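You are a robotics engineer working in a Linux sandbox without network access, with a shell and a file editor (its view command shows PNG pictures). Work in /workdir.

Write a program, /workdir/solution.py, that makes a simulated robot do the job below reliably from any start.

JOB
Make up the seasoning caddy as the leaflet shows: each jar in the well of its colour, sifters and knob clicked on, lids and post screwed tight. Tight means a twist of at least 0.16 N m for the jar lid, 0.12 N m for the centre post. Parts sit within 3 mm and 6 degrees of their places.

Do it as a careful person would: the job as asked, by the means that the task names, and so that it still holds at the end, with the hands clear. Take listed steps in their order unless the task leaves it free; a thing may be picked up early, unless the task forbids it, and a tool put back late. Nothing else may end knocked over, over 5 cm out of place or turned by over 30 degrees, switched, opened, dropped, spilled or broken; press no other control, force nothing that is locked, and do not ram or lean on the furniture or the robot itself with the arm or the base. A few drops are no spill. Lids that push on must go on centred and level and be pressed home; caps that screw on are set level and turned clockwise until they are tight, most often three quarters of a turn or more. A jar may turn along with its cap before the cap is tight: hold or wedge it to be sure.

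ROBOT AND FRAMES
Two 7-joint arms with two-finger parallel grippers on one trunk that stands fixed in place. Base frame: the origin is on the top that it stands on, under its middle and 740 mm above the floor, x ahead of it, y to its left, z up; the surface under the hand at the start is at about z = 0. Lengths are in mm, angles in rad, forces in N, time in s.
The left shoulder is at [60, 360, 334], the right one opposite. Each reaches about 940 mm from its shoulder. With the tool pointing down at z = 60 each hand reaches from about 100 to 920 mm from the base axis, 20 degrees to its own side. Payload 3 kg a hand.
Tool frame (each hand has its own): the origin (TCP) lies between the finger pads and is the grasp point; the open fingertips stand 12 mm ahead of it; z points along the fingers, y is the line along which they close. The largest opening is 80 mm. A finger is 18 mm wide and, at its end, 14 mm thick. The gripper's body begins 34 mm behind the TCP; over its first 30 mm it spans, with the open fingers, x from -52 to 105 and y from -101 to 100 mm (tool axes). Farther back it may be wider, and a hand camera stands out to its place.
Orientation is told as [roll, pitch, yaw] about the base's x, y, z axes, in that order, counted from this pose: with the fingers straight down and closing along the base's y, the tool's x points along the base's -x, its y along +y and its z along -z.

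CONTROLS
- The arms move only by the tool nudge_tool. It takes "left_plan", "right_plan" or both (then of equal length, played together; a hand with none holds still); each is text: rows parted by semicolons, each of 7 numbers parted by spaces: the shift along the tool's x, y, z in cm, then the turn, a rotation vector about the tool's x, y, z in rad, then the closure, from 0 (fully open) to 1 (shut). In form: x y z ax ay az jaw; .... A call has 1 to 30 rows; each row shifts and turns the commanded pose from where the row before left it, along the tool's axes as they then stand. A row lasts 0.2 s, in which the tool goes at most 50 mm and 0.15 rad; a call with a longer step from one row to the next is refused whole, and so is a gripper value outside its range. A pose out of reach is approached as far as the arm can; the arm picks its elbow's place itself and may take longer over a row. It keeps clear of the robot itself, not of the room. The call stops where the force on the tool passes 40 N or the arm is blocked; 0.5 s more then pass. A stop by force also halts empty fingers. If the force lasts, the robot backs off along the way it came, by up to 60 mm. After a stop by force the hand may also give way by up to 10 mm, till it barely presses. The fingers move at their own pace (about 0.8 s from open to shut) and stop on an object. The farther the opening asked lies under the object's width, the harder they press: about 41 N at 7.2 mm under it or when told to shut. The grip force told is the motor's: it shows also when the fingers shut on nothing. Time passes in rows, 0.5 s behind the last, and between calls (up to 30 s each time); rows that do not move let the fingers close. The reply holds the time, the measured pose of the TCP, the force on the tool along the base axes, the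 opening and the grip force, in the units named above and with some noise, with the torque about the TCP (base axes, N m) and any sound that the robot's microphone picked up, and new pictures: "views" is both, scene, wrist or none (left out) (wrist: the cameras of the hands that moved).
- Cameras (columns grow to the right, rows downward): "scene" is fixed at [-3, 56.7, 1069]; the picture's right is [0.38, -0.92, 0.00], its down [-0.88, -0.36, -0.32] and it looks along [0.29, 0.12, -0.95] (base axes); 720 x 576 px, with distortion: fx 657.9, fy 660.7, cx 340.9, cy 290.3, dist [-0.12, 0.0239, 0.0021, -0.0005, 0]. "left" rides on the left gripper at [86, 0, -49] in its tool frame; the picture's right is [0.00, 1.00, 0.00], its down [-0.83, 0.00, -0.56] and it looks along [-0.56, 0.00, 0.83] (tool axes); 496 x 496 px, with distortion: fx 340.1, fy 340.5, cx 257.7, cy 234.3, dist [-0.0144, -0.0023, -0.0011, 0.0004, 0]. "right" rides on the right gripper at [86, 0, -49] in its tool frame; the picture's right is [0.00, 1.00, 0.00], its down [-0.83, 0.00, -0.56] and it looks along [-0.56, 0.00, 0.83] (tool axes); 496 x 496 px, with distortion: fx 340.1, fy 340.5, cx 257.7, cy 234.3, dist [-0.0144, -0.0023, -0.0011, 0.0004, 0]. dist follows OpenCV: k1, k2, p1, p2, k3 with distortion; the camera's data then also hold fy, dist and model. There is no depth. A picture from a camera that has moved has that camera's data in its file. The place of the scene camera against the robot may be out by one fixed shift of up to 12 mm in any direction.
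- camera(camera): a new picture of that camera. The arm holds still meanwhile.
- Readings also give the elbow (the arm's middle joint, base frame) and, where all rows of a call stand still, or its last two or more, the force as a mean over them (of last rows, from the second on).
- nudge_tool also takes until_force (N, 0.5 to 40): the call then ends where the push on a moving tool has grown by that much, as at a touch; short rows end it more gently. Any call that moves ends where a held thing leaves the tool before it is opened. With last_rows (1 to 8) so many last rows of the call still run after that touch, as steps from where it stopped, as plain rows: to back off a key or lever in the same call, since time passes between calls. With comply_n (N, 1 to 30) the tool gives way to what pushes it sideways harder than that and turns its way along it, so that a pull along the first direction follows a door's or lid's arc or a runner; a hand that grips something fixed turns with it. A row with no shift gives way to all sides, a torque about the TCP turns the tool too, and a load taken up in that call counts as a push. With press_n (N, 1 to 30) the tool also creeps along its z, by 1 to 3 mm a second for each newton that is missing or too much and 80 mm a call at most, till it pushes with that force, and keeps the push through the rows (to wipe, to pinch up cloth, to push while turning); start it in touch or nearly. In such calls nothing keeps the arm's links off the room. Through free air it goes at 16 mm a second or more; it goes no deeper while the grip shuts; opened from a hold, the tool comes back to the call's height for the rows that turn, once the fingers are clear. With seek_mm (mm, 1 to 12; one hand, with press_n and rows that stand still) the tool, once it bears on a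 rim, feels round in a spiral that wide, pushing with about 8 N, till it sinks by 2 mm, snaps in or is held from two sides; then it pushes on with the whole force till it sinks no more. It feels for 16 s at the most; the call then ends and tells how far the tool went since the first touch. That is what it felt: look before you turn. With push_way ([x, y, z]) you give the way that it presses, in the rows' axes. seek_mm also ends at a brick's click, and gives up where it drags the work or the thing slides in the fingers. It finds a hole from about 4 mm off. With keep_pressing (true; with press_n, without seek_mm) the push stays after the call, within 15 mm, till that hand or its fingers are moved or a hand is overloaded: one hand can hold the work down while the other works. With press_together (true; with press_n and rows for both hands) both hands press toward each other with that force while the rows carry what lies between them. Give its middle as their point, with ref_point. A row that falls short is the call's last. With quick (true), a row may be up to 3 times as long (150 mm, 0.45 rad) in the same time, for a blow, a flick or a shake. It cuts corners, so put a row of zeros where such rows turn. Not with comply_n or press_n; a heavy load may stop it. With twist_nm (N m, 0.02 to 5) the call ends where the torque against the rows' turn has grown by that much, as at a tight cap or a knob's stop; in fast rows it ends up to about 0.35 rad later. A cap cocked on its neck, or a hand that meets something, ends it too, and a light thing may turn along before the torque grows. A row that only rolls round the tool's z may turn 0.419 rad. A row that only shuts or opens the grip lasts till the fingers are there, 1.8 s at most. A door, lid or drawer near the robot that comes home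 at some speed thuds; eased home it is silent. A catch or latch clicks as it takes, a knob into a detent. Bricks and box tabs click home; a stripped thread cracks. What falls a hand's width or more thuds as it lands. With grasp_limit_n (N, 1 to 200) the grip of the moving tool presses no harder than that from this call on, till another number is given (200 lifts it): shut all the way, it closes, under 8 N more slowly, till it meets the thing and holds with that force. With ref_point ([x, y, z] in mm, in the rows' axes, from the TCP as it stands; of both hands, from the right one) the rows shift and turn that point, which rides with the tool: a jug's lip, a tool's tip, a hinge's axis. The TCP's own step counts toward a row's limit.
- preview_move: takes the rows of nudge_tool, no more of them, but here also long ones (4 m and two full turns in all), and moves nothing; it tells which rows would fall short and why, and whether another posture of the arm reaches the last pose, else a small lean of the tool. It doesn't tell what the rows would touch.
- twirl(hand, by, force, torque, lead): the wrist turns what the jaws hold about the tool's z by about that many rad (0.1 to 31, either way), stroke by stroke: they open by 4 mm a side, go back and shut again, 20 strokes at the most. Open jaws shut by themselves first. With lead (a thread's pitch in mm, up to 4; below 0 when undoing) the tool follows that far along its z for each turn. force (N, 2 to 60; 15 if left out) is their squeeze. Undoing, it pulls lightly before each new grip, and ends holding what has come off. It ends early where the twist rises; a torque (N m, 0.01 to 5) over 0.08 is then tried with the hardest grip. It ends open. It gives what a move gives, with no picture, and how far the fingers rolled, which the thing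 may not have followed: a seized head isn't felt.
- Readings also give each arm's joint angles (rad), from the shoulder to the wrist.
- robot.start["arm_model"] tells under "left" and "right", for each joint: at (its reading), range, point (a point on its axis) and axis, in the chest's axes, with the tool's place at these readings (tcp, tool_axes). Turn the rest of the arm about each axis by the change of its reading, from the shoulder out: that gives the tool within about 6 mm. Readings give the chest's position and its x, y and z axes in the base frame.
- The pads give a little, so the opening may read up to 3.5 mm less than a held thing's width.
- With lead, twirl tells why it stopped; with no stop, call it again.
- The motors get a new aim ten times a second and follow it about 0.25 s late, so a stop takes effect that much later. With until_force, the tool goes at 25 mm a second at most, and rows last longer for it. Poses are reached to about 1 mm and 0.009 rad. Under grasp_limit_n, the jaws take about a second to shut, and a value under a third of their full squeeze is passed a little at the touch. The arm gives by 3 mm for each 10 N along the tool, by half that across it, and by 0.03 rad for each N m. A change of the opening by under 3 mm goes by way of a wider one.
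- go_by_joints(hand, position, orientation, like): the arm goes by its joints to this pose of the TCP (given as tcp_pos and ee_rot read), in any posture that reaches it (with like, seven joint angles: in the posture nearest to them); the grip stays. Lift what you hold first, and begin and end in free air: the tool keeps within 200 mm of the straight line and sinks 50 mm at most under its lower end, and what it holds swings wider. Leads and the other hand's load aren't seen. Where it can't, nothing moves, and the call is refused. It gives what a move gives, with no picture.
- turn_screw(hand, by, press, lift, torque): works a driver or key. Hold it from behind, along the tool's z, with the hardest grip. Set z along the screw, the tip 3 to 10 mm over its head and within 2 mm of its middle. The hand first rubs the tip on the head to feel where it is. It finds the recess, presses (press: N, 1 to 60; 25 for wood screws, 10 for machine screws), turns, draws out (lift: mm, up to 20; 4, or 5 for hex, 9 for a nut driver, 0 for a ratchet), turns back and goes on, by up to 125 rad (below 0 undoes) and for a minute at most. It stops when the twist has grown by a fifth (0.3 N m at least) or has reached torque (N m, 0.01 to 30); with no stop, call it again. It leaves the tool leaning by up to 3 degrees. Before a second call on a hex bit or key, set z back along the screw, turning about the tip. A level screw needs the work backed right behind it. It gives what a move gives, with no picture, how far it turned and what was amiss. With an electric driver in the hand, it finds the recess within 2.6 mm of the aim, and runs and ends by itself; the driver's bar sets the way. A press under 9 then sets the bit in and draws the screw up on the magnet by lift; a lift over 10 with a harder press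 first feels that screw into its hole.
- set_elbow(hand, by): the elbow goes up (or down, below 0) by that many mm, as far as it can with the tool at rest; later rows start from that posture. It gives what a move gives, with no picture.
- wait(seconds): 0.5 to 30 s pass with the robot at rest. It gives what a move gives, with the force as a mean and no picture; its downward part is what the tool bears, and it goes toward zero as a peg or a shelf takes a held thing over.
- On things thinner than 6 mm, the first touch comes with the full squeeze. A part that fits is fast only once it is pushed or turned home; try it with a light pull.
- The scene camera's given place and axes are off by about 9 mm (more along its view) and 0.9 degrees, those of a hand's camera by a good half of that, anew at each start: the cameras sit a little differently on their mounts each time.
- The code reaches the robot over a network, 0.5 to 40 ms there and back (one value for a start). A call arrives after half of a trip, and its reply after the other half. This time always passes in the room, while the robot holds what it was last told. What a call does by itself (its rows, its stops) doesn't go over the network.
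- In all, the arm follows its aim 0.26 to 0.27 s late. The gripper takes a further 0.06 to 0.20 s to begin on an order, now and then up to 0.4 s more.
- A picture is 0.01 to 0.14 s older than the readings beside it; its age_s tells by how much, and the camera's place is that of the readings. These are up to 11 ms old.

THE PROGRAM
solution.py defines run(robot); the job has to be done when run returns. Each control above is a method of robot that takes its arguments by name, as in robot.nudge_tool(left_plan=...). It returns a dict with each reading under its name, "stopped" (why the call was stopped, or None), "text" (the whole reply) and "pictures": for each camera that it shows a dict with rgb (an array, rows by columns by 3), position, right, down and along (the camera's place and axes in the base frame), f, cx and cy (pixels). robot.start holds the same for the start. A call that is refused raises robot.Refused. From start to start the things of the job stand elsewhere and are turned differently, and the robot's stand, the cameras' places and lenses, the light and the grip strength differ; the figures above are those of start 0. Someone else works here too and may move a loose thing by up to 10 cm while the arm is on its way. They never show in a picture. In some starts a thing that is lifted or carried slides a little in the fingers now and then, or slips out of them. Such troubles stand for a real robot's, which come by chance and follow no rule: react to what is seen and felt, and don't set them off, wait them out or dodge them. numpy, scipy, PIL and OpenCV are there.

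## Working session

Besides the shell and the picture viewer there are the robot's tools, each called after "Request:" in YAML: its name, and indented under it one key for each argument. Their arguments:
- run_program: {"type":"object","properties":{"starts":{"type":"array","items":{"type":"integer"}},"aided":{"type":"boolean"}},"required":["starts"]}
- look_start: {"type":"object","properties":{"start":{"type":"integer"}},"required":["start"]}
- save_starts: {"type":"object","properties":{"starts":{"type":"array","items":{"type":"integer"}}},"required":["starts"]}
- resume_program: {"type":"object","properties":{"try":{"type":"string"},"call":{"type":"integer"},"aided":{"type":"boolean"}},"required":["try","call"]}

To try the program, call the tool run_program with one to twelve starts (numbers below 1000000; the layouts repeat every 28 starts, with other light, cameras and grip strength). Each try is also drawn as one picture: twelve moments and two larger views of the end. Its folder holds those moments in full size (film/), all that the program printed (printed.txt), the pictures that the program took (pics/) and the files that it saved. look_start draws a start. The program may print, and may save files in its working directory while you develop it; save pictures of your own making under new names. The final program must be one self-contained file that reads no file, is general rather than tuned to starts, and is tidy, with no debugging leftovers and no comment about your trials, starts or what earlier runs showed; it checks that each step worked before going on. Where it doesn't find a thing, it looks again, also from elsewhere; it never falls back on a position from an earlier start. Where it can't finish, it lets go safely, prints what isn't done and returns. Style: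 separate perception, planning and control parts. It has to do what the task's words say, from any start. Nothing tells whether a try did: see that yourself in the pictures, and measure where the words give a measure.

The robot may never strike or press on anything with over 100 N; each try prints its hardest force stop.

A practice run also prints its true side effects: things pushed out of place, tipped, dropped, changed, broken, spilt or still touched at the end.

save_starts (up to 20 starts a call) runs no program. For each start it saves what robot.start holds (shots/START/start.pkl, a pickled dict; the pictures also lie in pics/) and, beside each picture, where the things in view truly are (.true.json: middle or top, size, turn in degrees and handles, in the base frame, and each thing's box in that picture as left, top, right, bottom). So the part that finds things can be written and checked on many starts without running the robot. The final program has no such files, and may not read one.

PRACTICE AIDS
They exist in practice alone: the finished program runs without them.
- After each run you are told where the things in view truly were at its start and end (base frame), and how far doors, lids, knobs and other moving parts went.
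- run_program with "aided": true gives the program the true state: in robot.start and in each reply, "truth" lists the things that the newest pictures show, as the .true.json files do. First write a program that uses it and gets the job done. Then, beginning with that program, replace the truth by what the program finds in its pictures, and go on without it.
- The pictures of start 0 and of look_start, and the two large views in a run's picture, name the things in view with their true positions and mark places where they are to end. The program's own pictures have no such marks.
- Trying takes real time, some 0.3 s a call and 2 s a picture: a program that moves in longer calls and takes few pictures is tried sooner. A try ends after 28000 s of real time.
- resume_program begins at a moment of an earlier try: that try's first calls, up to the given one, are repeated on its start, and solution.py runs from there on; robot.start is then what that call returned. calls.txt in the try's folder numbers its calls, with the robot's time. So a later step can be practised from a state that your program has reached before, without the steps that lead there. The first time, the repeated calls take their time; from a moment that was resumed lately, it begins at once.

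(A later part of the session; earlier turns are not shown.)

```bash
cd /workdir; cat src/s5_rig.py src/s6_skills.py
```

```text
# ======================================================================================================
# Control: the robot's calls
# ======================================================================================================

class Rig:
    """The robot's controls, with its latest readings."""

    def __init__(self, robot):
        self.robot, self.state = robot, robot.start
        self.jaw = {hand: min(max(1 - self.opening(hand) / 80, 0), 1) for hand in HANDS}
        self.sounds = []

    def tool(self, hand):
        return pose_from_reading(self.state[hand + "_tcp_pos"], self.state[hand + "_ee_rot"])

    def joints(self, hand):
        return np.array(self.state[hand + "_joint angles"])

    def opening(self, hand):
        return self.state[hand + "_opening"]

    def grips(self, hand, kind):
        """Whether the shut fingers are as far apart as a part of this kind is wide."""
        return self.jaw[hand] == 1 and abs(self.opening(hand) - WIDTH[kind]) < 3.5

    def balls(self, hand):
        """Balls that fill an arm, its hand and its fingers."""
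        return np.concatenate([ARMS[hand].balls(self.joints(hand))[0],
                               carry_balls(self.tool(hand), hand_balls(self.opening(hand)))])

    def _call(self, control, **arguments):
        try:
            reply = getattr(self.robot, control)(**arguments)
        except self.robot.Refused as refusal:
            raise Trouble(f"{control} was refused: {refusal}") from None
        if "left_tcp_pos" in reply:
            self.state = reply
        if reply.get("heard"):
            self.sounds.append(str(reply["heard"]))
        return reply

    def picture(self, hand):
        return self._call("camera", camera=hand)["pictures"][hand]

    def wait(self):
        self._call("wait", seconds=1.0)

    def glide(self, hand, joints, tool=None):
        """Goes by the joints to a posture, or to a tool pose in the posture nearest to it."""
        tool = ARMS[hand].tool(joints) if tool is None else tool
        reply = self._call("go_by_joints", hand=hand, position=tool[:3, 3].tolist(),
                           orientation=angles_of(tool).tolist(), like=np.asarray(joints).tolist())
        if reply["stopped"] or length(self.tool(hand)[:3, 3] - tool[:3, 3]) > 6:
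            raise Trouble(f"the {hand} arm did not arrive: {reply['stopped']}")

    def travel(self, hand, way):
        """Goes through a row of postures, in legs short enough to be taken straight."""
        for first, second in zip(way, way[1:]):
            legs = int(abs(second - first)[:6].max() / 1.1) + 1
            for joints in np.linspace(first, second, legs + 1)[1:]:
                self.glide(hand, joints)

    def nudge(self, hand, steps, **options):
        """Plays steps (poses relative to the tool), in as few calls as may be; tells whether one was stopped."""
        rows = [" ".join(f"{number:.5f}" for number in (*(untwist(step) / [10, 10, 10, 1, 1, 1]), self.jaw[hand]))
                for step in steps]
        for first in range(0, len(rows), 30):
            reply = self._call("nudge_tool", **{hand + "_plan": "; ".join(rows[first:first + 30])}, **options)
            if reply["stopped"]:
                return True
        return False

    def sweep(self, hand, legs, **options):
        """Goes straight from pose to pose; each comes with its pace in mm per row."""
        here, steps = self.tool(hand), []
        for goal, pace in legs:
            change = untwist(inverse(here) @ goal)
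            rows = int(max(length(change[:3]) / pace, length(change[3:]) / min(pace / 100, 0.14))) + 1
            between = twist(np.linspace(0, 1, rows + 1)[:, None] * change)
            here, steps = goal, steps + list(inverse(between[:-1]) @ between[1:])
        return self.nudge(hand, steps, **options)

    def slide(self, hand, offset, pace=12.0, **options):
        """Shifts the tool by an offset given in base axes."""
        return self.sweep(hand, [(shift(offset) @ self.tool(hand), pace)], **options)

    def turn(self, hand, centre, angle, pace, **options):
        """Turns the tool about the upright line through a point, by `pace` rad per row."""
        rows, tool = int(np.ceil(abs(angle) / pace - 1e-6)), self.tool(hand)
        return self.nudge(hand, [inverse(tool) @ about(centre, rot_z(angle / rows)) @ tool] * rows, **options)

    def set_opening(self, hand, opening):
        jaw = min(max(1 - opening / 80, 0), 1)
        if jaw != self.jaw[hand] or opening and abs(self.opening(hand) - opening) > 3:
            self.jaw[hand] = jaw
            self.nudge(hand, [np.eye(4)])


# ======================================================================================================
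# Control: travelling and looking
# ======================================================================================================

CRUISE, BLIND_CRUISE = 120.0, 300.0         # how high the hand and its load travel, after and before the survey
SEARCH_ORDER = [colour + " jar" for colour in COLOURS] + ["post", "knob", "lid", "sifter"]


@dataclass(eq=False)
class Load:
    """A part in a hand; poses are in the tool frame."""
    hand: str
    part: Part
    pose: np.ndarray
    looks_like: np.ndarray      # its pose as the hand's camera made it out

    @property
    def grasp(self):
        tool = inverse(self.pose)
        return Grasp(tool[2, 3], np.arctan2(-tool[0, 2], -tool[2, 2]))

    def balls(self):
        return carry_balls(self.pose, self.part.shape.balls)


class Scout:
    """Moves the arms through the room, one at a time, and finds things with their cameras."""

    def __init__(self, robot):
        self.rig, self.rng = Rig(robot), np.random.default_rng(0)
        self.scene = Scene(np.concatenate([self.rig.balls(hand) for hand in HANDS]), self.rng)
        self.planner = Planner(self.scene, self.rig.joints)
        pictures = robot.start["pictures"]
        self.cameras = {hand: Camera(inverse(self.rig.tool(hand)) @ given_pose(pictures[hand])) for hand in HANDS}
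        self.survey_views = [self.view(hand, pictures[hand]) for hand in HANDS]
        self.cruise, self.parked, self.load = BLIND_CRUISE, set(), None

    def view(self, hand, picture=None):
        """A picture of a hand's camera, with what the robot itself and the leaflets hide in it."""
        view = View(picture or self.rig.picture(hand), self.cameras[hand])
        fingers = self.rig.balls(hand)[-2 * len(FINGER_BALLS):] + [0, 0, 0, 2]
        links = ARMS[hand].balls(self.rig.joints(hand))[0][LINK_OF_BALL < 4]
        view.fixed_depth = view.depth_with(np.concatenate([
            fingers, links, self.rig.balls(other_hand(hand)), balls_at(STAND[::3], 10),
            balls_at(self.scene.leaflets, 8)]))
        return view

    def travel(self, hand, goals):
        """Takes an arm to the first of these postures that it finds a way to."""
        self.parked.discard(hand)
        load = self.load if self.load and self.load.hand == hand else None
        room = self.planner.room(hand, other_joints=self.rig.joints(other_hand(hand)))
        trouble = Trouble(f"there is no way for the {hand} arm")
        for goal in goals:
            way = Route(room, self.rig.joints(hand), goal, self.rig.opening(hand), load and load.balls(),
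                        self.cruise, self.rng).find()
            try:
                if way:
                    return self.rig.travel(hand, way)
            except Trouble as failure:
                trouble = failure
                if load and not self.rig.grips(hand, load.part.kind):
                    break
        self.planner.barred[hand] += list(goals)
        raise trouble

    def park(self, hand):
        if hand not in self.parked:
            self.travel(hand, plan_rest(Room(hand, self.scene.points(), self.scene.walls, None)))
            self.parked.add(hand)
            self.planner.rest[hand] = self.rig.joints(hand)

    def go(self, hand, goals):
        self.park(other_hand(hand))
        self.travel(hand, goals)

    def look(self, target, distances, hands=HANDS, unlike=(), **manner):
        """A view of a place from the first distance that allows one, unlike the given views; or None."""
        eyes = [view.pose[:3, 3] for view in unlike]
        for distance in distances:
            plans = {hand: plan_look(self.planner.room(hand), self.cameras[hand].mount, np.asarray(target, float),
                                     distance, self.rig.joints(hand), self.rig.opening(hand), eyes, **manner)
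                     for hand in hands}
            for hand in sorted(filter(plans.get, hands), key=lambda h: plans[h][0][0] + (h in self.parked)):
                try:
                    self.go(hand, [joints for _, joints in plans[hand]])
                    return self.view(hand)
                except Trouble:
                    continue
        return None

    def look_around(self, target, distances, count, hands=HANDS):
        """Views of a place from several sides."""
        views = []
        for _ in range(count):
            views += filter(None, [self.look(target, distances, hands, views)])
        return views

    def scan(self, rows, distance, first_y):
        """Views of the whole table from above; each hand works outwards as far as it sees the table go on."""
        views = []
        for hand, side in zip(HANDS, (1, -1)):
            for step in range(5):
                y = first_y + side * 250 * (step + (side > 0))
                _, left, right = self.scene.table.extent()
                if step and not right + 100 < y < left - 30:
                    break
                for x in rows[::(-1) ** step]:
                    views += filter(None, [self.look([x, y, 0], [distance], [hand], floor=self.cruise, steep=2.5)])
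                self.scene.map_table(self.survey_views + views)
        self.survey_views += views
        return views

    def survey(self):
        """Maps the table, finds the parts and learns how the cameras sit."""
        for hand, side in (("right", -1), ("left", 1)):
            self.park(other_hand(hand))
            tools = shift([360, side * 330, 430]) @ rot_z(side * np.array([1.2, 1.0, 1.4])) @ TOOL_DOWN
            costs, postures = self.planner.room(hand).best_postures(tools)
            self.go(hand, postures[np.isfinite(costs)])
            self.survey_views.append(self.view(hand))
            self.scene.map_table(self.survey_views)
        self.scan((450, 170), 470, 0)
        views = self.survey_views
        align_cameras(views, list(self.cameras.values()))
        self.scene.map_table(views)
        self.scene.map_leaflets(views)
        if not self.scene.find_caddy(views) and not self.scene.find_caddy(self.scan((310,), 400, -125)):
            raise Trouble("the caddy is nowhere to be seen")
        for name in SEARCH_ORDER:
            self.scene.find(name, views)
        self.scene.map_clutter(views)
        self.cruise = CRUISE
        self.parked.clear()
        close = [view for hand in HANDS[::-1] for view in self.look_around(self.scene.caddy.middle, (220, 300, 400), 3, [hand])]
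        self.scene.calibrate(views + close, list(self.cameras.values()))
        self.park("right")

    def search(self, name, around):
        """Looks for a lacking part near a place, from more and more sides, then all over the table."""
        if around is not None:
            views = []
            for distances in ((280, 360), (280, 360), (340, 420), (420, 500)):
                views += filter(None, [self.look([*around[:2], 20], distances, unlike=views)])
                if len(views) > 1 and self.scene.find(name, views, around, 60 * len(views)):
                    return
        for rows, first_y in (((330, 90), -125), ((540, 250), -60)):
            if self.scene.find(name, self.scan(rows, 400, first_y)):
                return
        raise Trouble(f"a {name} is nowhere to be seen")

    def find_caddy_again(self, reach):
        for distances in ((260, 340, 420), (400, 480)):
            views = self.look_around(self.scene.caddy.middle, distances, 2)
            if views and self.scene.refind_caddy(views, reach):
                return
        raise Trouble("the caddy is not where it was")


# ======================================================================================================
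# Control: handling the parts
# ======================================================================================================

# How far above its final place a part meets what it goes on, where it comes to rest, and the push (N) it gets.
FITTING = {"jar": (18.0, 0.0, 6), "sifter": (6.5, 0.0, 14), "lid": (18.6, 5.0, 5), "post": (12.0, 3.0, 5),
           "knob": (11.0, 0.0, 16)}
# The twist (N m) that it is given, and the least and the most turn (rad) in which it comes tight.
THREADS = {"lid": (0.24, 3.0, 20.0), "post": (0.19, 6.0, 40.0)}


class Missing(Trouble):
    """A part is not where it was believed to be."""

    def __init__(self, part):
        super().__init__(f"the {part.name} is not where it was")
        self.part = part


class Fitter(Scout):
    """Picks parts up and fits them."""

    def reach_for(self, part, hold):
        """Brings the open fingers round a part; returns its pose, turned to suit the grasp."""
        hand, before, stood = hold.hand, part.pose, part.stands
        self.go(hand, [hold.approach])
        self.rig.set_opening(hand, OPENING[part.kind])
        if not self.scene.confirm(part, self.view(hand)):
            raise Missing(part)
        motion = part.pose @ inverse(before)
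        tool = clear_of_floor(motion @ hold.tool, part)
        if angle_between(tool, hold.tool) > 0.13 or length((tool - hold.tool)[:3, 3]) > 12 or stood > part.stands:
            raise Trouble(f"the {part.name} lies otherwise than it seemed from afar")
        legs = [(tool @ shift(-UP * back), pace) for back, pace in ((APPROACH - 8, 4), (6, 5), (0, 2))]
        if self.rig.sweep(hand, legs, until_force=5):
            short = length((self.rig.tool(hand) - tool)[:3, 3])
            self.rig.slide(hand, -tool[:3, 2] * (1 if short < 3 else APPROACH - short))
            if short >= 3:
                part.sights = []
                raise Trouble(f"the fingers met something on their way to the {part.name}")
        return motion @ hold.pose

    def grip(self, hand, part):
        self.rig.set_opening(hand, 0)
        if not self.rig.grips(hand, part.kind):
            self.let_go(hand, part.kind)
            raise Missing(part)

    def let_go(self, hand, kind):
        self.rig.set_opening(hand, OPENING[kind])
        self.rig.slide(hand, -APPROACH * self.rig.tool(hand)[:3, 2])

    def take_up(self, hand, part, pose):
        """Notes a gripped part as the load: the pads have squared it up and centred it between them."""
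        tool = self.rig.tool(hand)
        pose = inverse(tool) @ pose
        pose = turned_onto(pose[:3, 1], np.array([0, 1, 0])) @ pose
        pose[1, 3] = 0
        self.load = Load(hand, part, pose, held_pose(part.name, pose, self.view(hand), tool))

    def pick(self, part, hold):
        pose = self.reach_for(part, hold)
        self.grip(hold.hand, part)
        self.scene.parts.remove(part)
        self.take_up(hold.hand, part, pose)
        for offset in hold.exit:
            self.rig.slide(hold.hand, offset)
        self.check_load()

    def check_load(self):
        if not self.rig.grips(self.load.hand, self.load.part.kind):
            raise Trouble(f"the {self.load.part.name} slipped out of the fingers")

    def view_past_load(self):
        """A view from the loaded hand; it also shows whether the load has slid in the fingers."""
        load = self.load
        self.check_load()
        view, tool = self.view(load.hand), self.rig.tool(load.hand)
        seen = held_pose(load.part.name, load.looks_like, view, tool)
        slide = seen @ inverse(load.looks_like)
        cloud = place(load.pose, load.part.shape.cloud)
        if length(place(slide, cloud) - cloud).max() > 1.5:
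            load.pose, load.looks_like = slide @ load.pose, seen
        view.fixed_depth = view.depth_with(carry_balls(tool, load.balls()))
        return view

    def lower(self, pose, entry, beyond, force):
        """Lowers the load to a pose, gently from `entry` above it on; returns how far above it was stopped."""
        hand, tool = self.load.hand, pose @ inverse(self.load.pose)
        start = shift(UP * (entry + 6)) @ tool
        for _ in range(2):
            if length((self.rig.tool(hand) - start)[:3, 3]) > 0.6:
                self.rig.glide(hand, self.rig.joints(hand), start)
        self.rig.sweep(hand, [(shift(-UP * beyond) @ tool, max(1.2, (entry + 7 + beyond) / 20))], until_force=force)
        self.check_load()
        return self.rig.tool(hand)[2, 3] - tool[2, 3]

    def leave_load(self, pose, base=None):
        hand, part, self.load = self.load.hand, self.load.part, None
        part.pose, part.base, part.sights = pose, base, []
        self.scene.parts.append(part)
        self.let_go(hand, part.kind)

    def set_down(self, hold=None):
        """Stands the load on a free spot of the table."""
        load = self.load
        hold = hold or cheapest(self.planner.table_holds(load.hand, load.part, [load.grasp]))
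        if not hold:
            raise Trouble(f"there is no room to put the {load.part.name} down")
        self.go(load.hand, [hold.hover])
        self.view_past_load()
        if self.lower(hold.pose, 4, 12, 4) > 7:
            self.rig.slide(load.hand, HOVER * UP)
            self.scene.clutter = np.r_[self.scene.clutter, place(hold.pose, grid([-20, 20], [-20, 20], [10]))]
            raise Trouble(f"something lies where the {load.part.name} was to be put down")
        self.leave_load(hold.pose)

    def turn_over(self):
        """Hands a load that is held by its foot over to the other hand."""
        load = self.load
        giver, taker, part = load.hand, other_hand(load.hand), load.part
        giving, taking = self.planner.handover(giver, part.name, inverse(load.pose))
        self.go(giver, [giving])
        self.rig.set_opening(taker, OPENING[part.kind])
        self.travel(taker, [taking])
        self.view_past_load()
        pose = self.rig.tool(giver) @ load.pose @ rot_z(np.pi / 2)
        tool = pose @ grasps_of(part.name, "fitting")[0].tool
        if not self.rig.sweep(taker, [(tool @ shift(-UP * 50), 5), (tool, 4)], until_force=5):
            self.rig.set_opening(taker, 0)
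        if not self.rig.grips(taker, part.kind):
            self.let_go(taker, part.kind)
            raise Trouble(f"the {taker} hand could not take the {part.name}")
        self.let_go(giver, part.kind)
        self.take_up(taker, part, pose)

    def mount(self, seat, hold):
        """Brings the load to its seat, fits it there and lets go."""
        hand, part = self.load.hand, self.load.part
        entry, rest, force = FITTING[part.kind]
        turn = inverse(seat.pose) @ hold.pose
        self.go(hand, [hold.hover])
        for _ in range(3):
            if not self.scene.confirm(seat.base, self.view_past_load()):
                raise Missing(seat.base)
            if lean(inverse(hold.tool) @ seat.pose @ turn @ inverse(self.load.pose)) > 0.12:
                raise Trouble(f"the {part.name} has tipped in the fingers")
            self.rig.sounds.clear()
            height = self.lower(seat.pose @ turn @ shift(UP * rest), entry - rest, 6, force)
            clicked = any("snap" in sound for sound in self.rig.sounds)
            if clicked if part.kind in ("sifter", "knob") else height < 3.5:
                if part.kind in THREADS:
                    self.screw(seat)
                return self.leave_load(seat.pose @ turn, seat.base)
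            self.rig.slide(hand, UP * (HOVER - rest - height), 6)
        raise Trouble(f"the {part.name} does not go on")

    def screw(self, seat):
        """Turns the load clockwise, stroke by stroke, until it is tight."""
        hand, kind, centre = self.load.hand, self.load.part.kind, seat.pose[:3, 3]
        torque, least, most = THREADS[kind]
        turned = 0.0
        while turned < most:
            stroke, before = self.planner.free_turn(hand, seat, -1, 2.9), self.rig.tool(hand)
            stopped = stroke > 0.3 and self.rig.turn(hand, centre, -stroke, 0.1, twist_nm=torque, press_n=4)
            turned += angle_between(before, self.rig.tool(hand))
            if stopped:
                if turned < least:
                    raise Trouble(f"the {kind} jams on its thread")
                return
            back = self.planner.free_turn(hand, seat, 1, 2.9)
            if back < 0.4:
                raise Trouble(f"the hand has no room to turn the {kind}")
            self.rig.set_opening(hand, WIDTH[kind] + 11)
            self.rig.turn(hand, centre, back, 0.38)
            self.rig.slide(hand, (centre - self.rig.tool(hand)[:3, 3]) * [1, 1, 0])
            self.rig.set_opening(hand, 0)
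            self.check_load()
        raise Trouble(f"the {kind} does not come tight")

    def move_caddy(self, jar, hold, motions):
        """Drags the caddy over the table by a jar in its well."""
        hand = hold.hand
        self.reach_for(jar, hold)
        self.grip(hand, jar)
        start = self.rig.tool(hand)
        tools = np.concatenate([[start], shift(2 * UP) @ motions @ start])
        self.rig.sweep(hand, [(tool, 10.5) for tool in tools[1:]])
        moved = self.rig.tool(hand) @ inverse(start) @ self.scene.caddy.pose
        self.let_go(hand, "jar")
        self.scene.move(self.scene.caddy, shift(moved[:3, 3] * [1, 1, 0]) @ rot_z(np.arctan2(moved[1, 0], moved[0, 0])))
        self.find_caddy_again(24)
```

```bash
cd /workdir; cat src/s7_job.py src/s4a_look.py src/s3_arm.py
```

```text
# ======================================================================================================
# The job
# ======================================================================================================

STEPS = ("jar", "sifter", "lid", "post", "knob")        # the leaflet's order
PATIENCE = 12                                           # setbacks that one of these steps may have


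class Job(Fitter):
    """Makes up the caddy, and recovers from what goes wrong on the way."""

    def __init__(self, robot):
        super().__init__(robot)
        self.last_seen = {}         # where a part of some name went missing

    def carry_out(self, move):
        self.pick(move.part, move.pick)
        if move.seat:
            self.mount(move.seat, move.put)
        elif move.put:
            self.set_down(move.put)
        else:
            self.turn_over()
            self.set_down()

    def advance(self, kind):
        """Makes one move towards filling the seats for a kind of part."""
        scene, planner = self.scene, self.planner
        seats = scene.open_seats(kind)
        puts = {key: holds for key in product(HANDS, seats) if (holds := planner.seat_holds(*key))}
        in_reach = {seat for _, seat in puts}
        middle_beyond = beyond_reach(scene.caddy.middle) > 0 and not any(
            planner.seat_holds(hand, seats_for("post", scene.parts)[0]) for hand in HANDS)
        last_handle = kind == "lid" and len(in_reach) == 1 and (len(seats) > 1 or middle_beyond)
        if last_handle and (turn := planner.caddy_move(seats)):
            return self.move_caddy(*turn)
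        for name in {seat.name for seat in in_reach}:
            if not scene.loose(name) or name in self.last_seen:
                return self.search(name, self.last_seen.pop(name, None))
        if move := planner.next_move(puts):
            return self.carry_out(move)
        if len(in_reach) < len(seats) and (turn := planner.caddy_move([s for s in seats if s not in in_reach])):
            return self.move_caddy(*turn)
        raise Trouble(f"no {kind} can be brought to its place")

    def recover(self, trouble):
        """Frees the hands after a setback, and looks for what has gone missing."""
        if self.load:
            hand, part = self.load.hand, self.load.part
            self.rig.wait()
            if self.rig.grips(hand, part.kind):
                self.set_down()
            else:
                self.last_seen[part.name], self.load = self.rig.tool(hand)[:3, 3], None
                self.rig.set_opening(hand, OPENING[part.kind])
        if isinstance(trouble, Missing):
            part = trouble.part
            if self.scene.caddy in part.stack():
                self.find_caddy_again(108)
            else:
                self.scene.parts.remove(part)
                self.last_seen[part.name] = part.middle

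    def fit_all(self, kind):
        setbacks, trouble = 0, None
        for _ in range(40):
            try:
                if trouble:
                    self.recover(trouble)
                    trouble = None
                if not self.scene.open_seats(kind):
                    return
                self.advance(kind)
            except Trouble as setback:
                print(f"Setback: {setback}")
                setbacks, trouble = setbacks + 1, trouble or setback
                if setbacks > PATIENCE:
                    break
        raise Trouble(f"the {kind} step was given up")

    def withdraw(self):
        """Puts down what is held and takes both hands clear."""
        for action in [self.set_down] * bool(self.load) + [partial(self.park, hand) for hand in HANDS]:
            try:
                action()
            except Trouble as trouble:
                print(f"While withdrawing: {trouble}")

    def report(self):
        mounted = [part.name for part in self.scene.parts if part.base]
        undone = [f"{NEEDED[name] - mounted.count(name)} x {name}" for name in SEARCH_ORDER
                  if mounted.count(name) < NEEDED[name]]
        print("Not fitted: " + ", ".join(undone) if undone else "The caddy is made up.")


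def run(robot):
    job = Job(robot)
    try:
        job.survey()
        for kind in STEPS:
            job.fit_all(kind)
    except Trouble as trouble:
        print(f"Stopped: {trouble}")
    job.withdraw()
    job.report()
def plan_look(room, mount, target, distance, near, opening, seen_from=(), pitches=(0, 0.3, 0.6, 0.9, 1.2),
              floor=60.0, steep=0.3):
    """Postures (best first, with costs) from which the hand's camera shows the target, if possible anew."""
    yaw, pitch = grid(np.arange(24) * TURN / 24, pitches).T
    turn = rot_z(yaw) @ rot_y(pitch) @ TOOL_DOWN
    ray = (turn @ mount)[:, :3, :3] @ unit(np.array([0, -0.06, 1]))
    eyes = target - distance * ray
    tools = shift(eyes - (turn @ mount)[:, :3, 3]) @ turn
    lowest = carry_balls(tools, hand_balls(opening)) @ [0, 0, 1, -1]
    usable = np.flatnonzero((lowest.min(1) > floor) & (room.hand_gap(tools, opening) > 22)
                            & room.sight(eyes, target, 62))
    cost, joints = room.best_postures(tools[usable], near)
    cost += steep * np.arccos(-ray[usable, 2])
    for eye in seen_from:
        cost += 6 * np.maximum(0, 0.8 - np.arccos(np.clip(ray[usable] @ unit(target - eye), -1, 1)))
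    return [(cost[i], joints[i]) for i in np.argsort(cost)[:4] if np.isfinite(cost[i])]


def plan_rest(room):
    """Postures in which an arm is out of the other's way: high, drawn in, turned to its own side."""
    side = np.sign(room.arm.shoulder[1])
    bearing = side * np.radians(np.arange(80, -21, -10))
    tools = shift(room.arm.shoulder * [1, 1, 0]) @ rot_z(bearing) @ shift([340, 0, 470]) @ TOOL_DOWN
    cost, joints = room.best_postures(tools)
    free = np.isfinite(cost) & (room.hand_gap(tools, 80) > 30)
    return list(joints[free][:3])




# ======================================================================================================
# Planning: the arms and the room that they move in
# ======================================================================================================

JOINT_RANGE = np.array([[-2.862, 2.862], [-1.727, 1.727], [-2.862, 2.862], [0.105, 3.036],
                        [-2.862, 2.862], [-0.575, 3.124], [-3.647, 2.076]])
USUAL_RANGE = np.array([[-2.8, 2.8], [-1.05, 1.68], [-1.5, 1.5], [0.4, 2.99],      # the arm doesn't foul itself
                        [-1.45, 1.45], [0.08, 3.08], [-3.6, 2.03]])
UPPER_ARM, FOREARM, WRIST = np.array([[82.5, 0, 316], [-82.5, 0, 384], [-88, 0, 207]])
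SHOULDER = {"left": np.array([60.0, 360, 334]), "right": np.array([60.0, -360, 334])}

# Balls (x, y, z, radius) that fill each link of the right arm in its own frame, and the hand in the tool frame.
LINK_BALLS = [np.array(balls, float) for balls in (
    [(0, -80, 0, 55), (0, -30, 0, 58), (0, 0, -120, 60), (0, 0, -180, 60), (0, -35, -65, 58)],
    [(0, 30, 0, 58), (0, 80, 0, 55), (0, 35, 65, 58), (0, 0, 120, 58), (0, 0, 170, 57)],
    [(0, 0, 216, 58), (25, 15, 262, 55), (82, 60, 316, 54), (82, 20, 316, 54)],
    [(0, -20, 0, 54), (0, -60, 0, 54), (-82, 0, 100, 57), (-55, -18, 40, 56), (-82, 0, 55, 55)],
    [(0, 30, 0, 48), (0, 82, 0, 48), (0, 0, -225, 55), (0, 45, -180, 42), (0, 78, -135, 32),
     (0, 88, -95, 30), (0, 92, -55, 32)],
    [(0, -9, 0, 48), (-45, 0, 0, 45), (-88, 0, -38, 45), (-88, 0, 0, 45), (-88, 0, 35, 45),
     (-88, 0, 75, 45)])]
LINK_OF_BALL = np.concatenate([[link] * len(balls) for link, balls in enumerate(LINK_BALLS)])
HAND_BALLS = np.concatenate([
    grid([0], np.linspace(-76, 76, 7), [-76], [28]),                    # body
    grid([-14, 14], np.linspace(-90, 90, 13), [-45], [11]),             # its front edges
    grid([-38, 38], [-22, 0, 22], [-58, -85], [15]),                    # camera bracket
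    grid([0], [-62, 62], [-125], [28]),                                 # grip on the last link
    [(93, 0, -64, 19), (66, 0, -76, 13), (55, 0, -125, 28)]])           # camera and its stalk
FINGER_BALLS = np.concatenate([grid([-4, 4], [5, 9], [7], [5]), grid([-2, 2], [8], [-3], [8]),
                               [(0, 10, -14, 10), (0, 13, -26, 13)]])


def hand_balls(opening):
    finger = FINGER_BALLS + [0, opening / 2, 0, 0]
    return np.concatenate([HAND_BALLS, finger, finger * [1, -1, 1, 1]])


def ball_gap(first, second):
    """Smallest distance between two sets of balls, for each entry of their leading axes."""
    apart = length(first[..., :, None, :3] - second[..., None, :, :3])
    return (apart - first[..., :, None, 3] - second[..., None, :, 3]).min((-1, -2))


def joint_margin(joints, limits=JOINT_RANGE):
    return np.minimum(joints - limits[:, 0], limits[:, 1] - joints)


def awkwardness(joints):
    """Cost of a posture: joints near their ends, a swung-out elbow, a twisted or stretched arm."""
    near_end = np.maximum(0, 0.3 - joint_margin(joints)) ** 2 @ [20, 20, 20, 8, 20, 20, 20]
    stretched = 12 * np.maximum(0, 1.05 - joints[..., 3]) ** 2
    return near_end + stretched + 0.6 * abs(joints[..., 2]) + 0.25 * joints[..., 4] ** 2


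class Arm:
    """Kinematics of one arm.  All methods take stacks of postures or poses."""

    def __init__(self, hand):
        self.hand = hand
        self.shoulder = SHOULDER[hand]
        mirror = 1 if hand == "right" else -1
        self.sign = np.array([mirror, 1, mirror, 1, mirror, 1, mirror])
        self.link_balls = [balls * [1, mirror, 1, 1] for balls in LINK_BALLS]

    def frames(self, joints):
        angles = joints * self.sign
        frame, frames = shift(self.shoulder), []
        for index, offset in enumerate([None, None, None, UPPER_ARM, FOREARM, None, WRIST]):
            if offset is not None:
                frame = frame @ shift(offset)
            frame = frame @ (rot_y if index % 2 else rot_z)(angles[..., index])
            frames.append(frame)
        return frames

    def tool(self, joints):
        return self.frames(joints)[-1]

    def balls(self, joints):
        """The balls of the links, and the tool's pose."""
        frames = self.frames(joints)
        return np.concatenate([carry_balls(f, b) for f, b in zip(frames, self.link_balls)], -2), frames[-1]

    def follow(self, joints, tools):
        """The postures that the robot's own least-motion control takes along a row of tool poses."""
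        path = []
        for target in tools:
            for _ in range(3):
                frames = np.array(self.frames(joints))
                tool = frames[-1]
                axes = frames[np.arange(7), :3, [2, 1, 2, 1, 2, 1, 2]] * self.sign[:, None]
                jacobian = np.hstack([np.cross(axes, tool[:3, 3] - frames[:, :3, 3]) / 1000, axes]).T
                error = np.r_[(target[:3, 3] - tool[:3, 3]) / 1000, untwist(target @ inverse(tool))[3:]]
                joints = joints + jacobian.T @ np.linalg.solve(jacobian @ jacobian.T + 1e-5 * np.eye(6), error)
            if length(error[:3]) > 5e-4 or joint_margin(joints).min() < 0.02:
                break
            path.append(joints)
        return np.array(path).reshape(-1, 7)

    def postures(self, tools, samples=96):
        """Postures that reach the tool poses, as the pose's index and the joint angles of each."""
        last = np.linspace(*USUAL_RANGE[6], samples + 2)[1:-1] * self.sign[6]
        wrist = tools[:, None, :3, :3] @ rot_z(-last)[:, :3, :3]
        reach = tools[:, None, :3, 3] - wrist @ WRIST - self.shoulder
        upper, fore = length(UPPER_ARM), length(FOREARM)
        bend = ((reach ** 2).sum(-1) - upper ** 2 - fore ** 2) / (2 * upper * fore)
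        index, sample = np.nonzero(abs(bend) < 1)
        wrist, reach, t7 = wrist[index, sample], reach[index, sample], last[sample]
        t4 = np.arctan2(82.5, 316) + np.arctan2(82.5, 384) + np.arccos(bend[index, sample])
        from_forearm = FOREARM + rot_y(-t4)[:, :3, :3] @ UPPER_ARM
        from_wrist = np.einsum("nji,nj->ni", wrist, reach)
        sine = -from_wrist[:, 1] / from_forearm[:, 0]
        t5 = np.arcsin(np.clip(sine, -1, 1))
        t6 = (np.arctan2(from_forearm[:, 0] * np.cos(t5), from_forearm[:, 2])
              - np.arctan2(from_wrist[:, 0], from_wrist[:, 2]))
        t6 = wrap(t6 - 1.27) + 1.27
        arm = wrist @ (rot_y(-t6) @ rot_z(-t5) @ rot_y(-t4))[:, :3, :3]
        way = np.where(arm[:, 2, 0] < 0, 1, -1)         # whether the upper arm leans forwards or backwards
        t1, t3 = np.arctan2(way * arm[:, 1, 2], way * arm[:, 0, 2]), np.arctan2(way * arm[:, 2, 1], abs(arm[:, 2, 0]))
        t2 = way * np.arccos(np.clip(arm[:, 2, 2], -1, 1))
        joints = np.stack([t1, t2, t3, t4, t5, t6, t7], 1) * self.sign
        good = (abs(sine) <= 1) & (joint_margin(joints, USUAL_RANGE).min(1) > 0)
        return index[good], joints[good]


ARMS = {hand: Arm(hand) for hand in HANDS}


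def other_hand(hand):
    return HANDS[1 - HANDS.index(hand)]


def stand_points():
    """Points on the robot's fixed parts: the feet of the arms, and the mast with its bracket."""
    angle = np.linspace(0, TURN, 80, endpoint=False)
    cos, sin = np.cos(angle), np.sin(angle)
    points = []
    for z in np.arange(0, 141, 10):
        front, back, side = (np.interp(z, [10, 20, 70, 140], sizes)
                             for sizes in ([74, 68, 63, 58], [156, 135, 125, 60], [84, 72, 66, 58]))
        ring = np.c_[np.where(cos > 0, front, back) * cos, side * sin * (1 + 0.35 * np.maximum(0, -cos)), 0 * cos]
        points += [ring + [*shoulder[:2], z] for shoulder in SHOULDER.values()]
    for z in np.arange(0, 1000, 10):
        radius = 54 if z < 80 else 24
        points.append(np.c_[radius * cos - 0.28 * max(0, z - 100), radius * sin, z + 0 * cos][::4])
    points += [np.c_[radius * cos, radius * sin, 75 + 0 * cos][::3] for radius in (32, 43)]
    points.append(grid(np.arange(-140, 85, 8), np.arange(-30, 31, 10), [80, 95, 110]))
    return np.concatenate(points)


STAND = stand_points()


def under_stand(point):
    return length(STAND[STAND[:, 2] < 141, :2] - point[:2]).min() < 12


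class Room:
    """Everything that one arm must keep off: table, walls, things, the robot itself."""

    FAR = 45.0

    def __init__(self, hand, points, walls, other_joints, barred=()):
        self.arm, self.barred = ARMS[hand], barred
        self.things = cKDTree(np.concatenate([points, [[0, 0, -1e4]]]), balanced_tree=False)
        self.stand = cKDTree(STAND, balanced_tree=False)
        self.walls = walls
        self.other = None
        if other_joints is not None:
            links, tool = ARMS[other_hand(hand)].balls(other_joints)
            self.other = np.concatenate([links, carry_balls(tool, hand_balls(80)[::3] + [0, 0, 0, 8])])
            self.other[:, 3] += np.where(length(self.other[:, :2] - links[2, :2]) < 90, 14, 35)

    def _gaps(self, tree, balls):
        apart, _ = tree.query(balls[..., :3], distance_upper_bound=self.FAR + balls[..., 3].max())
        return apart - balls[..., 3]

    def gap(self, balls):
        """Free distance around each set of balls, the table top left aside; the robot gets more room."""
        back, left, right = self.walls
        x, y, _, radius = np.moveaxis(balls, -1, 0)
        walls = np.minimum(back - x, np.minimum(left - y, y - right)) - radius - 10
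        gaps = np.minimum(self._gaps(self.things, balls), self._gaps(self.stand, balls) - 2)
        return np.minimum(np.minimum(gaps, walls).min(-1), self.FAR)

    def hand_gap(self, tools, opening):
        balls = carry_balls(tools, hand_balls(opening))
        above_table = (balls[..., 2] - balls[..., 3])[..., :len(HAND_BALLS)].min(-1) - BOARD
        return np.minimum(self.gap(balls), above_table)

    def arm_gap(self, joints, load=None):
        """Free distance around the links, and between the arm, its hand and the rest of the robot."""
        links, tool = self.arm.balls(joints)
        hand = HAND_BALLS[::2] if load is None else np.concatenate([HAND_BALLS[::2], load])
        hand = carry_balls(tool, np.concatenate([hand, HAND_BALLS[-3:-2], [(0, 45, 0, 12), (0, -45, 0, 12)]]))
        moving, outer = links[..., LINK_OF_BALL >= 2, :], links[..., LINK_OF_BALL >= 4, :]
        gaps = [self.gap(moving) - 12, (moving[..., 2] - moving[..., 3]).min(-1) - 20,
                ball_gap(np.concatenate([outer, hand], -2), links[..., LINK_OF_BALL <= 1, :]) - 12,
                ball_gap(hand, links[..., (LINK_OF_BALL >= 2) & (LINK_OF_BALL <= 4), :]) + 12]
        if self.other is not None:
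            gaps.append(ball_gap(np.concatenate([moving, hand], -2), self.other))
        return np.min(gaps, 0)

    def free_path(self, joints, tools, opening):
        """The postures along a row of tool poses, as far as the arm can follow it without touching anything."""
        path = self.arm.follow(joints, tools)
        if not len(path):
            return path
        free = (self.arm_gap(path) > -3) & (self.hand_gap(tools[:len(path)], opening) > 0)
        return path[:np.argmin(np.r_[free, False])]

    def best_postures(self, tools, near=None, tries=3):
        """For each tool pose the least awkward posture with free links: its cost (inf if none), its angles."""
        costs, chosen = np.full(len(tools), np.inf), np.zeros((len(tools), 7))
        index, joints = self.arm.postures(tools)
        cost = awkwardness(joints)
        if near is not None:
            cost = cost + 0.5 * abs(joints - near).max(1)
        for posture in self.barred:
            cost = cost + 15 * (abs(joints - posture).max(1) < 0.3)
        for _ in range(tries):
            if not len(index):
                break
            order = np.lexsort((cost, index))
            first = order[np.r_[True, np.diff(index[order]) > 0]]
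            gap = self.arm_gap(joints[first])
            free = first[gap > 0]
            costs[index[free]] = cost[free] + np.maximum(0, 20 - gap[gap > 0]) / 20
            chosen[index] = np.where(np.isinf(costs[index])[:, None], 0, chosen[index])
            chosen[index[first]] = joints[first]
            keep = np.isinf(costs[index]) & (abs(joints - chosen[index]).max(1) > 0.35)
            index, joints, cost = index[keep], joints[keep], cost[keep]
        return costs, chosen

    def sight(self, eyes, target, skip):
        """Whether nothing stands between each eye and the target; `skip` mm round the target don't count."""
        reach = length(eyes - target)[:, None]
        along = skip + (reach - skip) * np.linspace(0, 1, 24)
        points = target + unit(eyes - target)[:, None] * along[..., None]
        balls = np.concatenate([points, np.zeros(along.shape + (1,))], -1)
        columns = np.min([length(points[..., :2] - s[:2]).min(1) for s in SHOULDER.values()], 0)
        return (self._gaps(self.things, balls).min(1) > 10) & (self._gaps(self.stand, balls).min(1) > 10) & (
            columns > 75)


class Route:
    """Finds a way through joint space that rises clear of loose things and keeps off all that is known."""

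    def __init__(self, room, start, goal, opening, load, cruise, rng):
        self.room, self.opening, self.load, self.cruise, self.rng = room, opening, load, cruise, rng
        self.ends = np.array([start, goal])
        self.end_tools = room.arm.tool(self.ends)
        self.end_gaps, self.end_heights = self._measure(self.ends)[:2]

    def _measure(self, joints):
        tools = self.room.arm.tool(joints)
        hand = hand_balls(self.opening)
        balls = carry_balls(tools, hand if self.load is None else np.concatenate([hand, self.load]))
        gaps = np.minimum(self.room.gap(balls), self.room.arm_gap(joints, self.load) + 15)
        return gaps, (balls[..., 2] - balls[..., 3]).min(-1), tools

    def _free(self, joints, margin, slope):
        """Whether each posture is free.  Near the two ends less room will do, as they have less."""
        gaps, heights, tools = self._measure(joints)
        offsets = tools[:, None, :3, 3] - self.end_tools[:, :3, 3]
        gap_needed = (np.minimum(self.end_gaps, 8) - 2.5 + 0.01 * margin * length(offsets)).min(1)
        height_needed = (self.end_heights - 8 + slope * np.maximum(0, length(offsets[..., :2]) - 15)).min(1)
        return (gaps > np.minimum(gap_needed, margin)) & (heights > np.minimum(height_needed, self.cruise))

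    def _leg_free(self, first, second, margin, slope):
        steps = int(abs(second - first) @ [24, 24, 14, 18, 10, 10, 5]) + 3
        return self._free(np.linspace(first, second, steps)[1:-1], margin, slope).all()

    def _above(self, end):
        """Postures straight above one end of the way."""
        rise = np.arange(1, 9) * 35.0
        joints = self.room.arm.follow(self.ends[end], shift(rise[:, None] * UP) @ self.end_tools[end])
        joints = joints[:np.argmin(np.r_[joint_margin(joints, USUAL_RANGE).min(1) > -0.05, False])]
        enough = np.searchsorted(rise, self.cruise + 10 - self.end_heights[end])
        return [joints[i] for i in sorted({min(i, len(joints) - 1) for i in (enough, enough + 2, 7)}) if i >= 0]

    def _random(self, count):
        mix = self.rng.uniform(0, 1, (count, 1))
        joints = self.ends[0] * mix + self.ends[1] * (1 - mix)
        joints += self.rng.normal([0, -0.4, 0, -0.35, 0, 0.3, 0], [0.4, 0.3, 0.25, 0.3, 0.3, 0.3, 0.4], (count, 7))
        return np.clip(joints, USUAL_RANGE[:, 0] + 0.15, USUAL_RANGE[:, 1] - 0.15)

    def _search(self, nodes, margin, slope):
        """Shortest way from the first node to the second; legs are checked only when they are needed."""
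        cost = abs(nodes[:, None] - nodes).max(-1) + 0.4
        queue, reached = [(0.0, 0.0, 0, 0)], {}
        while queue:
            _, so_far, node, before = heapq.heappop(queue)
            if node in reached or node and not self._leg_free(nodes[before], nodes[node], margin, slope):
                continue
            reached[node] = reached.get(before, []) + [nodes[node]]
            if node == 1:
                return reached[node]
            for after in set(range(len(nodes))) - set(reached):
                total = so_far + cost[node, after]
                heapq.heappush(queue, (total + (after != 1) * cost[after, 1], total, after, node))
        return None

    def find(self):
        """The postures to go through, the start included, or None."""
        above = self._above(0) + self._above(1)
        for count, margin, slope in ((0, 20, 1.2), (24, 16, 0.8), (60, 10, 0.2)):
            extra = np.array(above + list(self._random(count))).reshape(-1, 7)
            nodes = np.concatenate([self.ends, extra[self._free(extra, margin, slope)] if len(extra) else extra])
            way = self._search(nodes, margin, slope)
            if way:
                return way
        return None
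```

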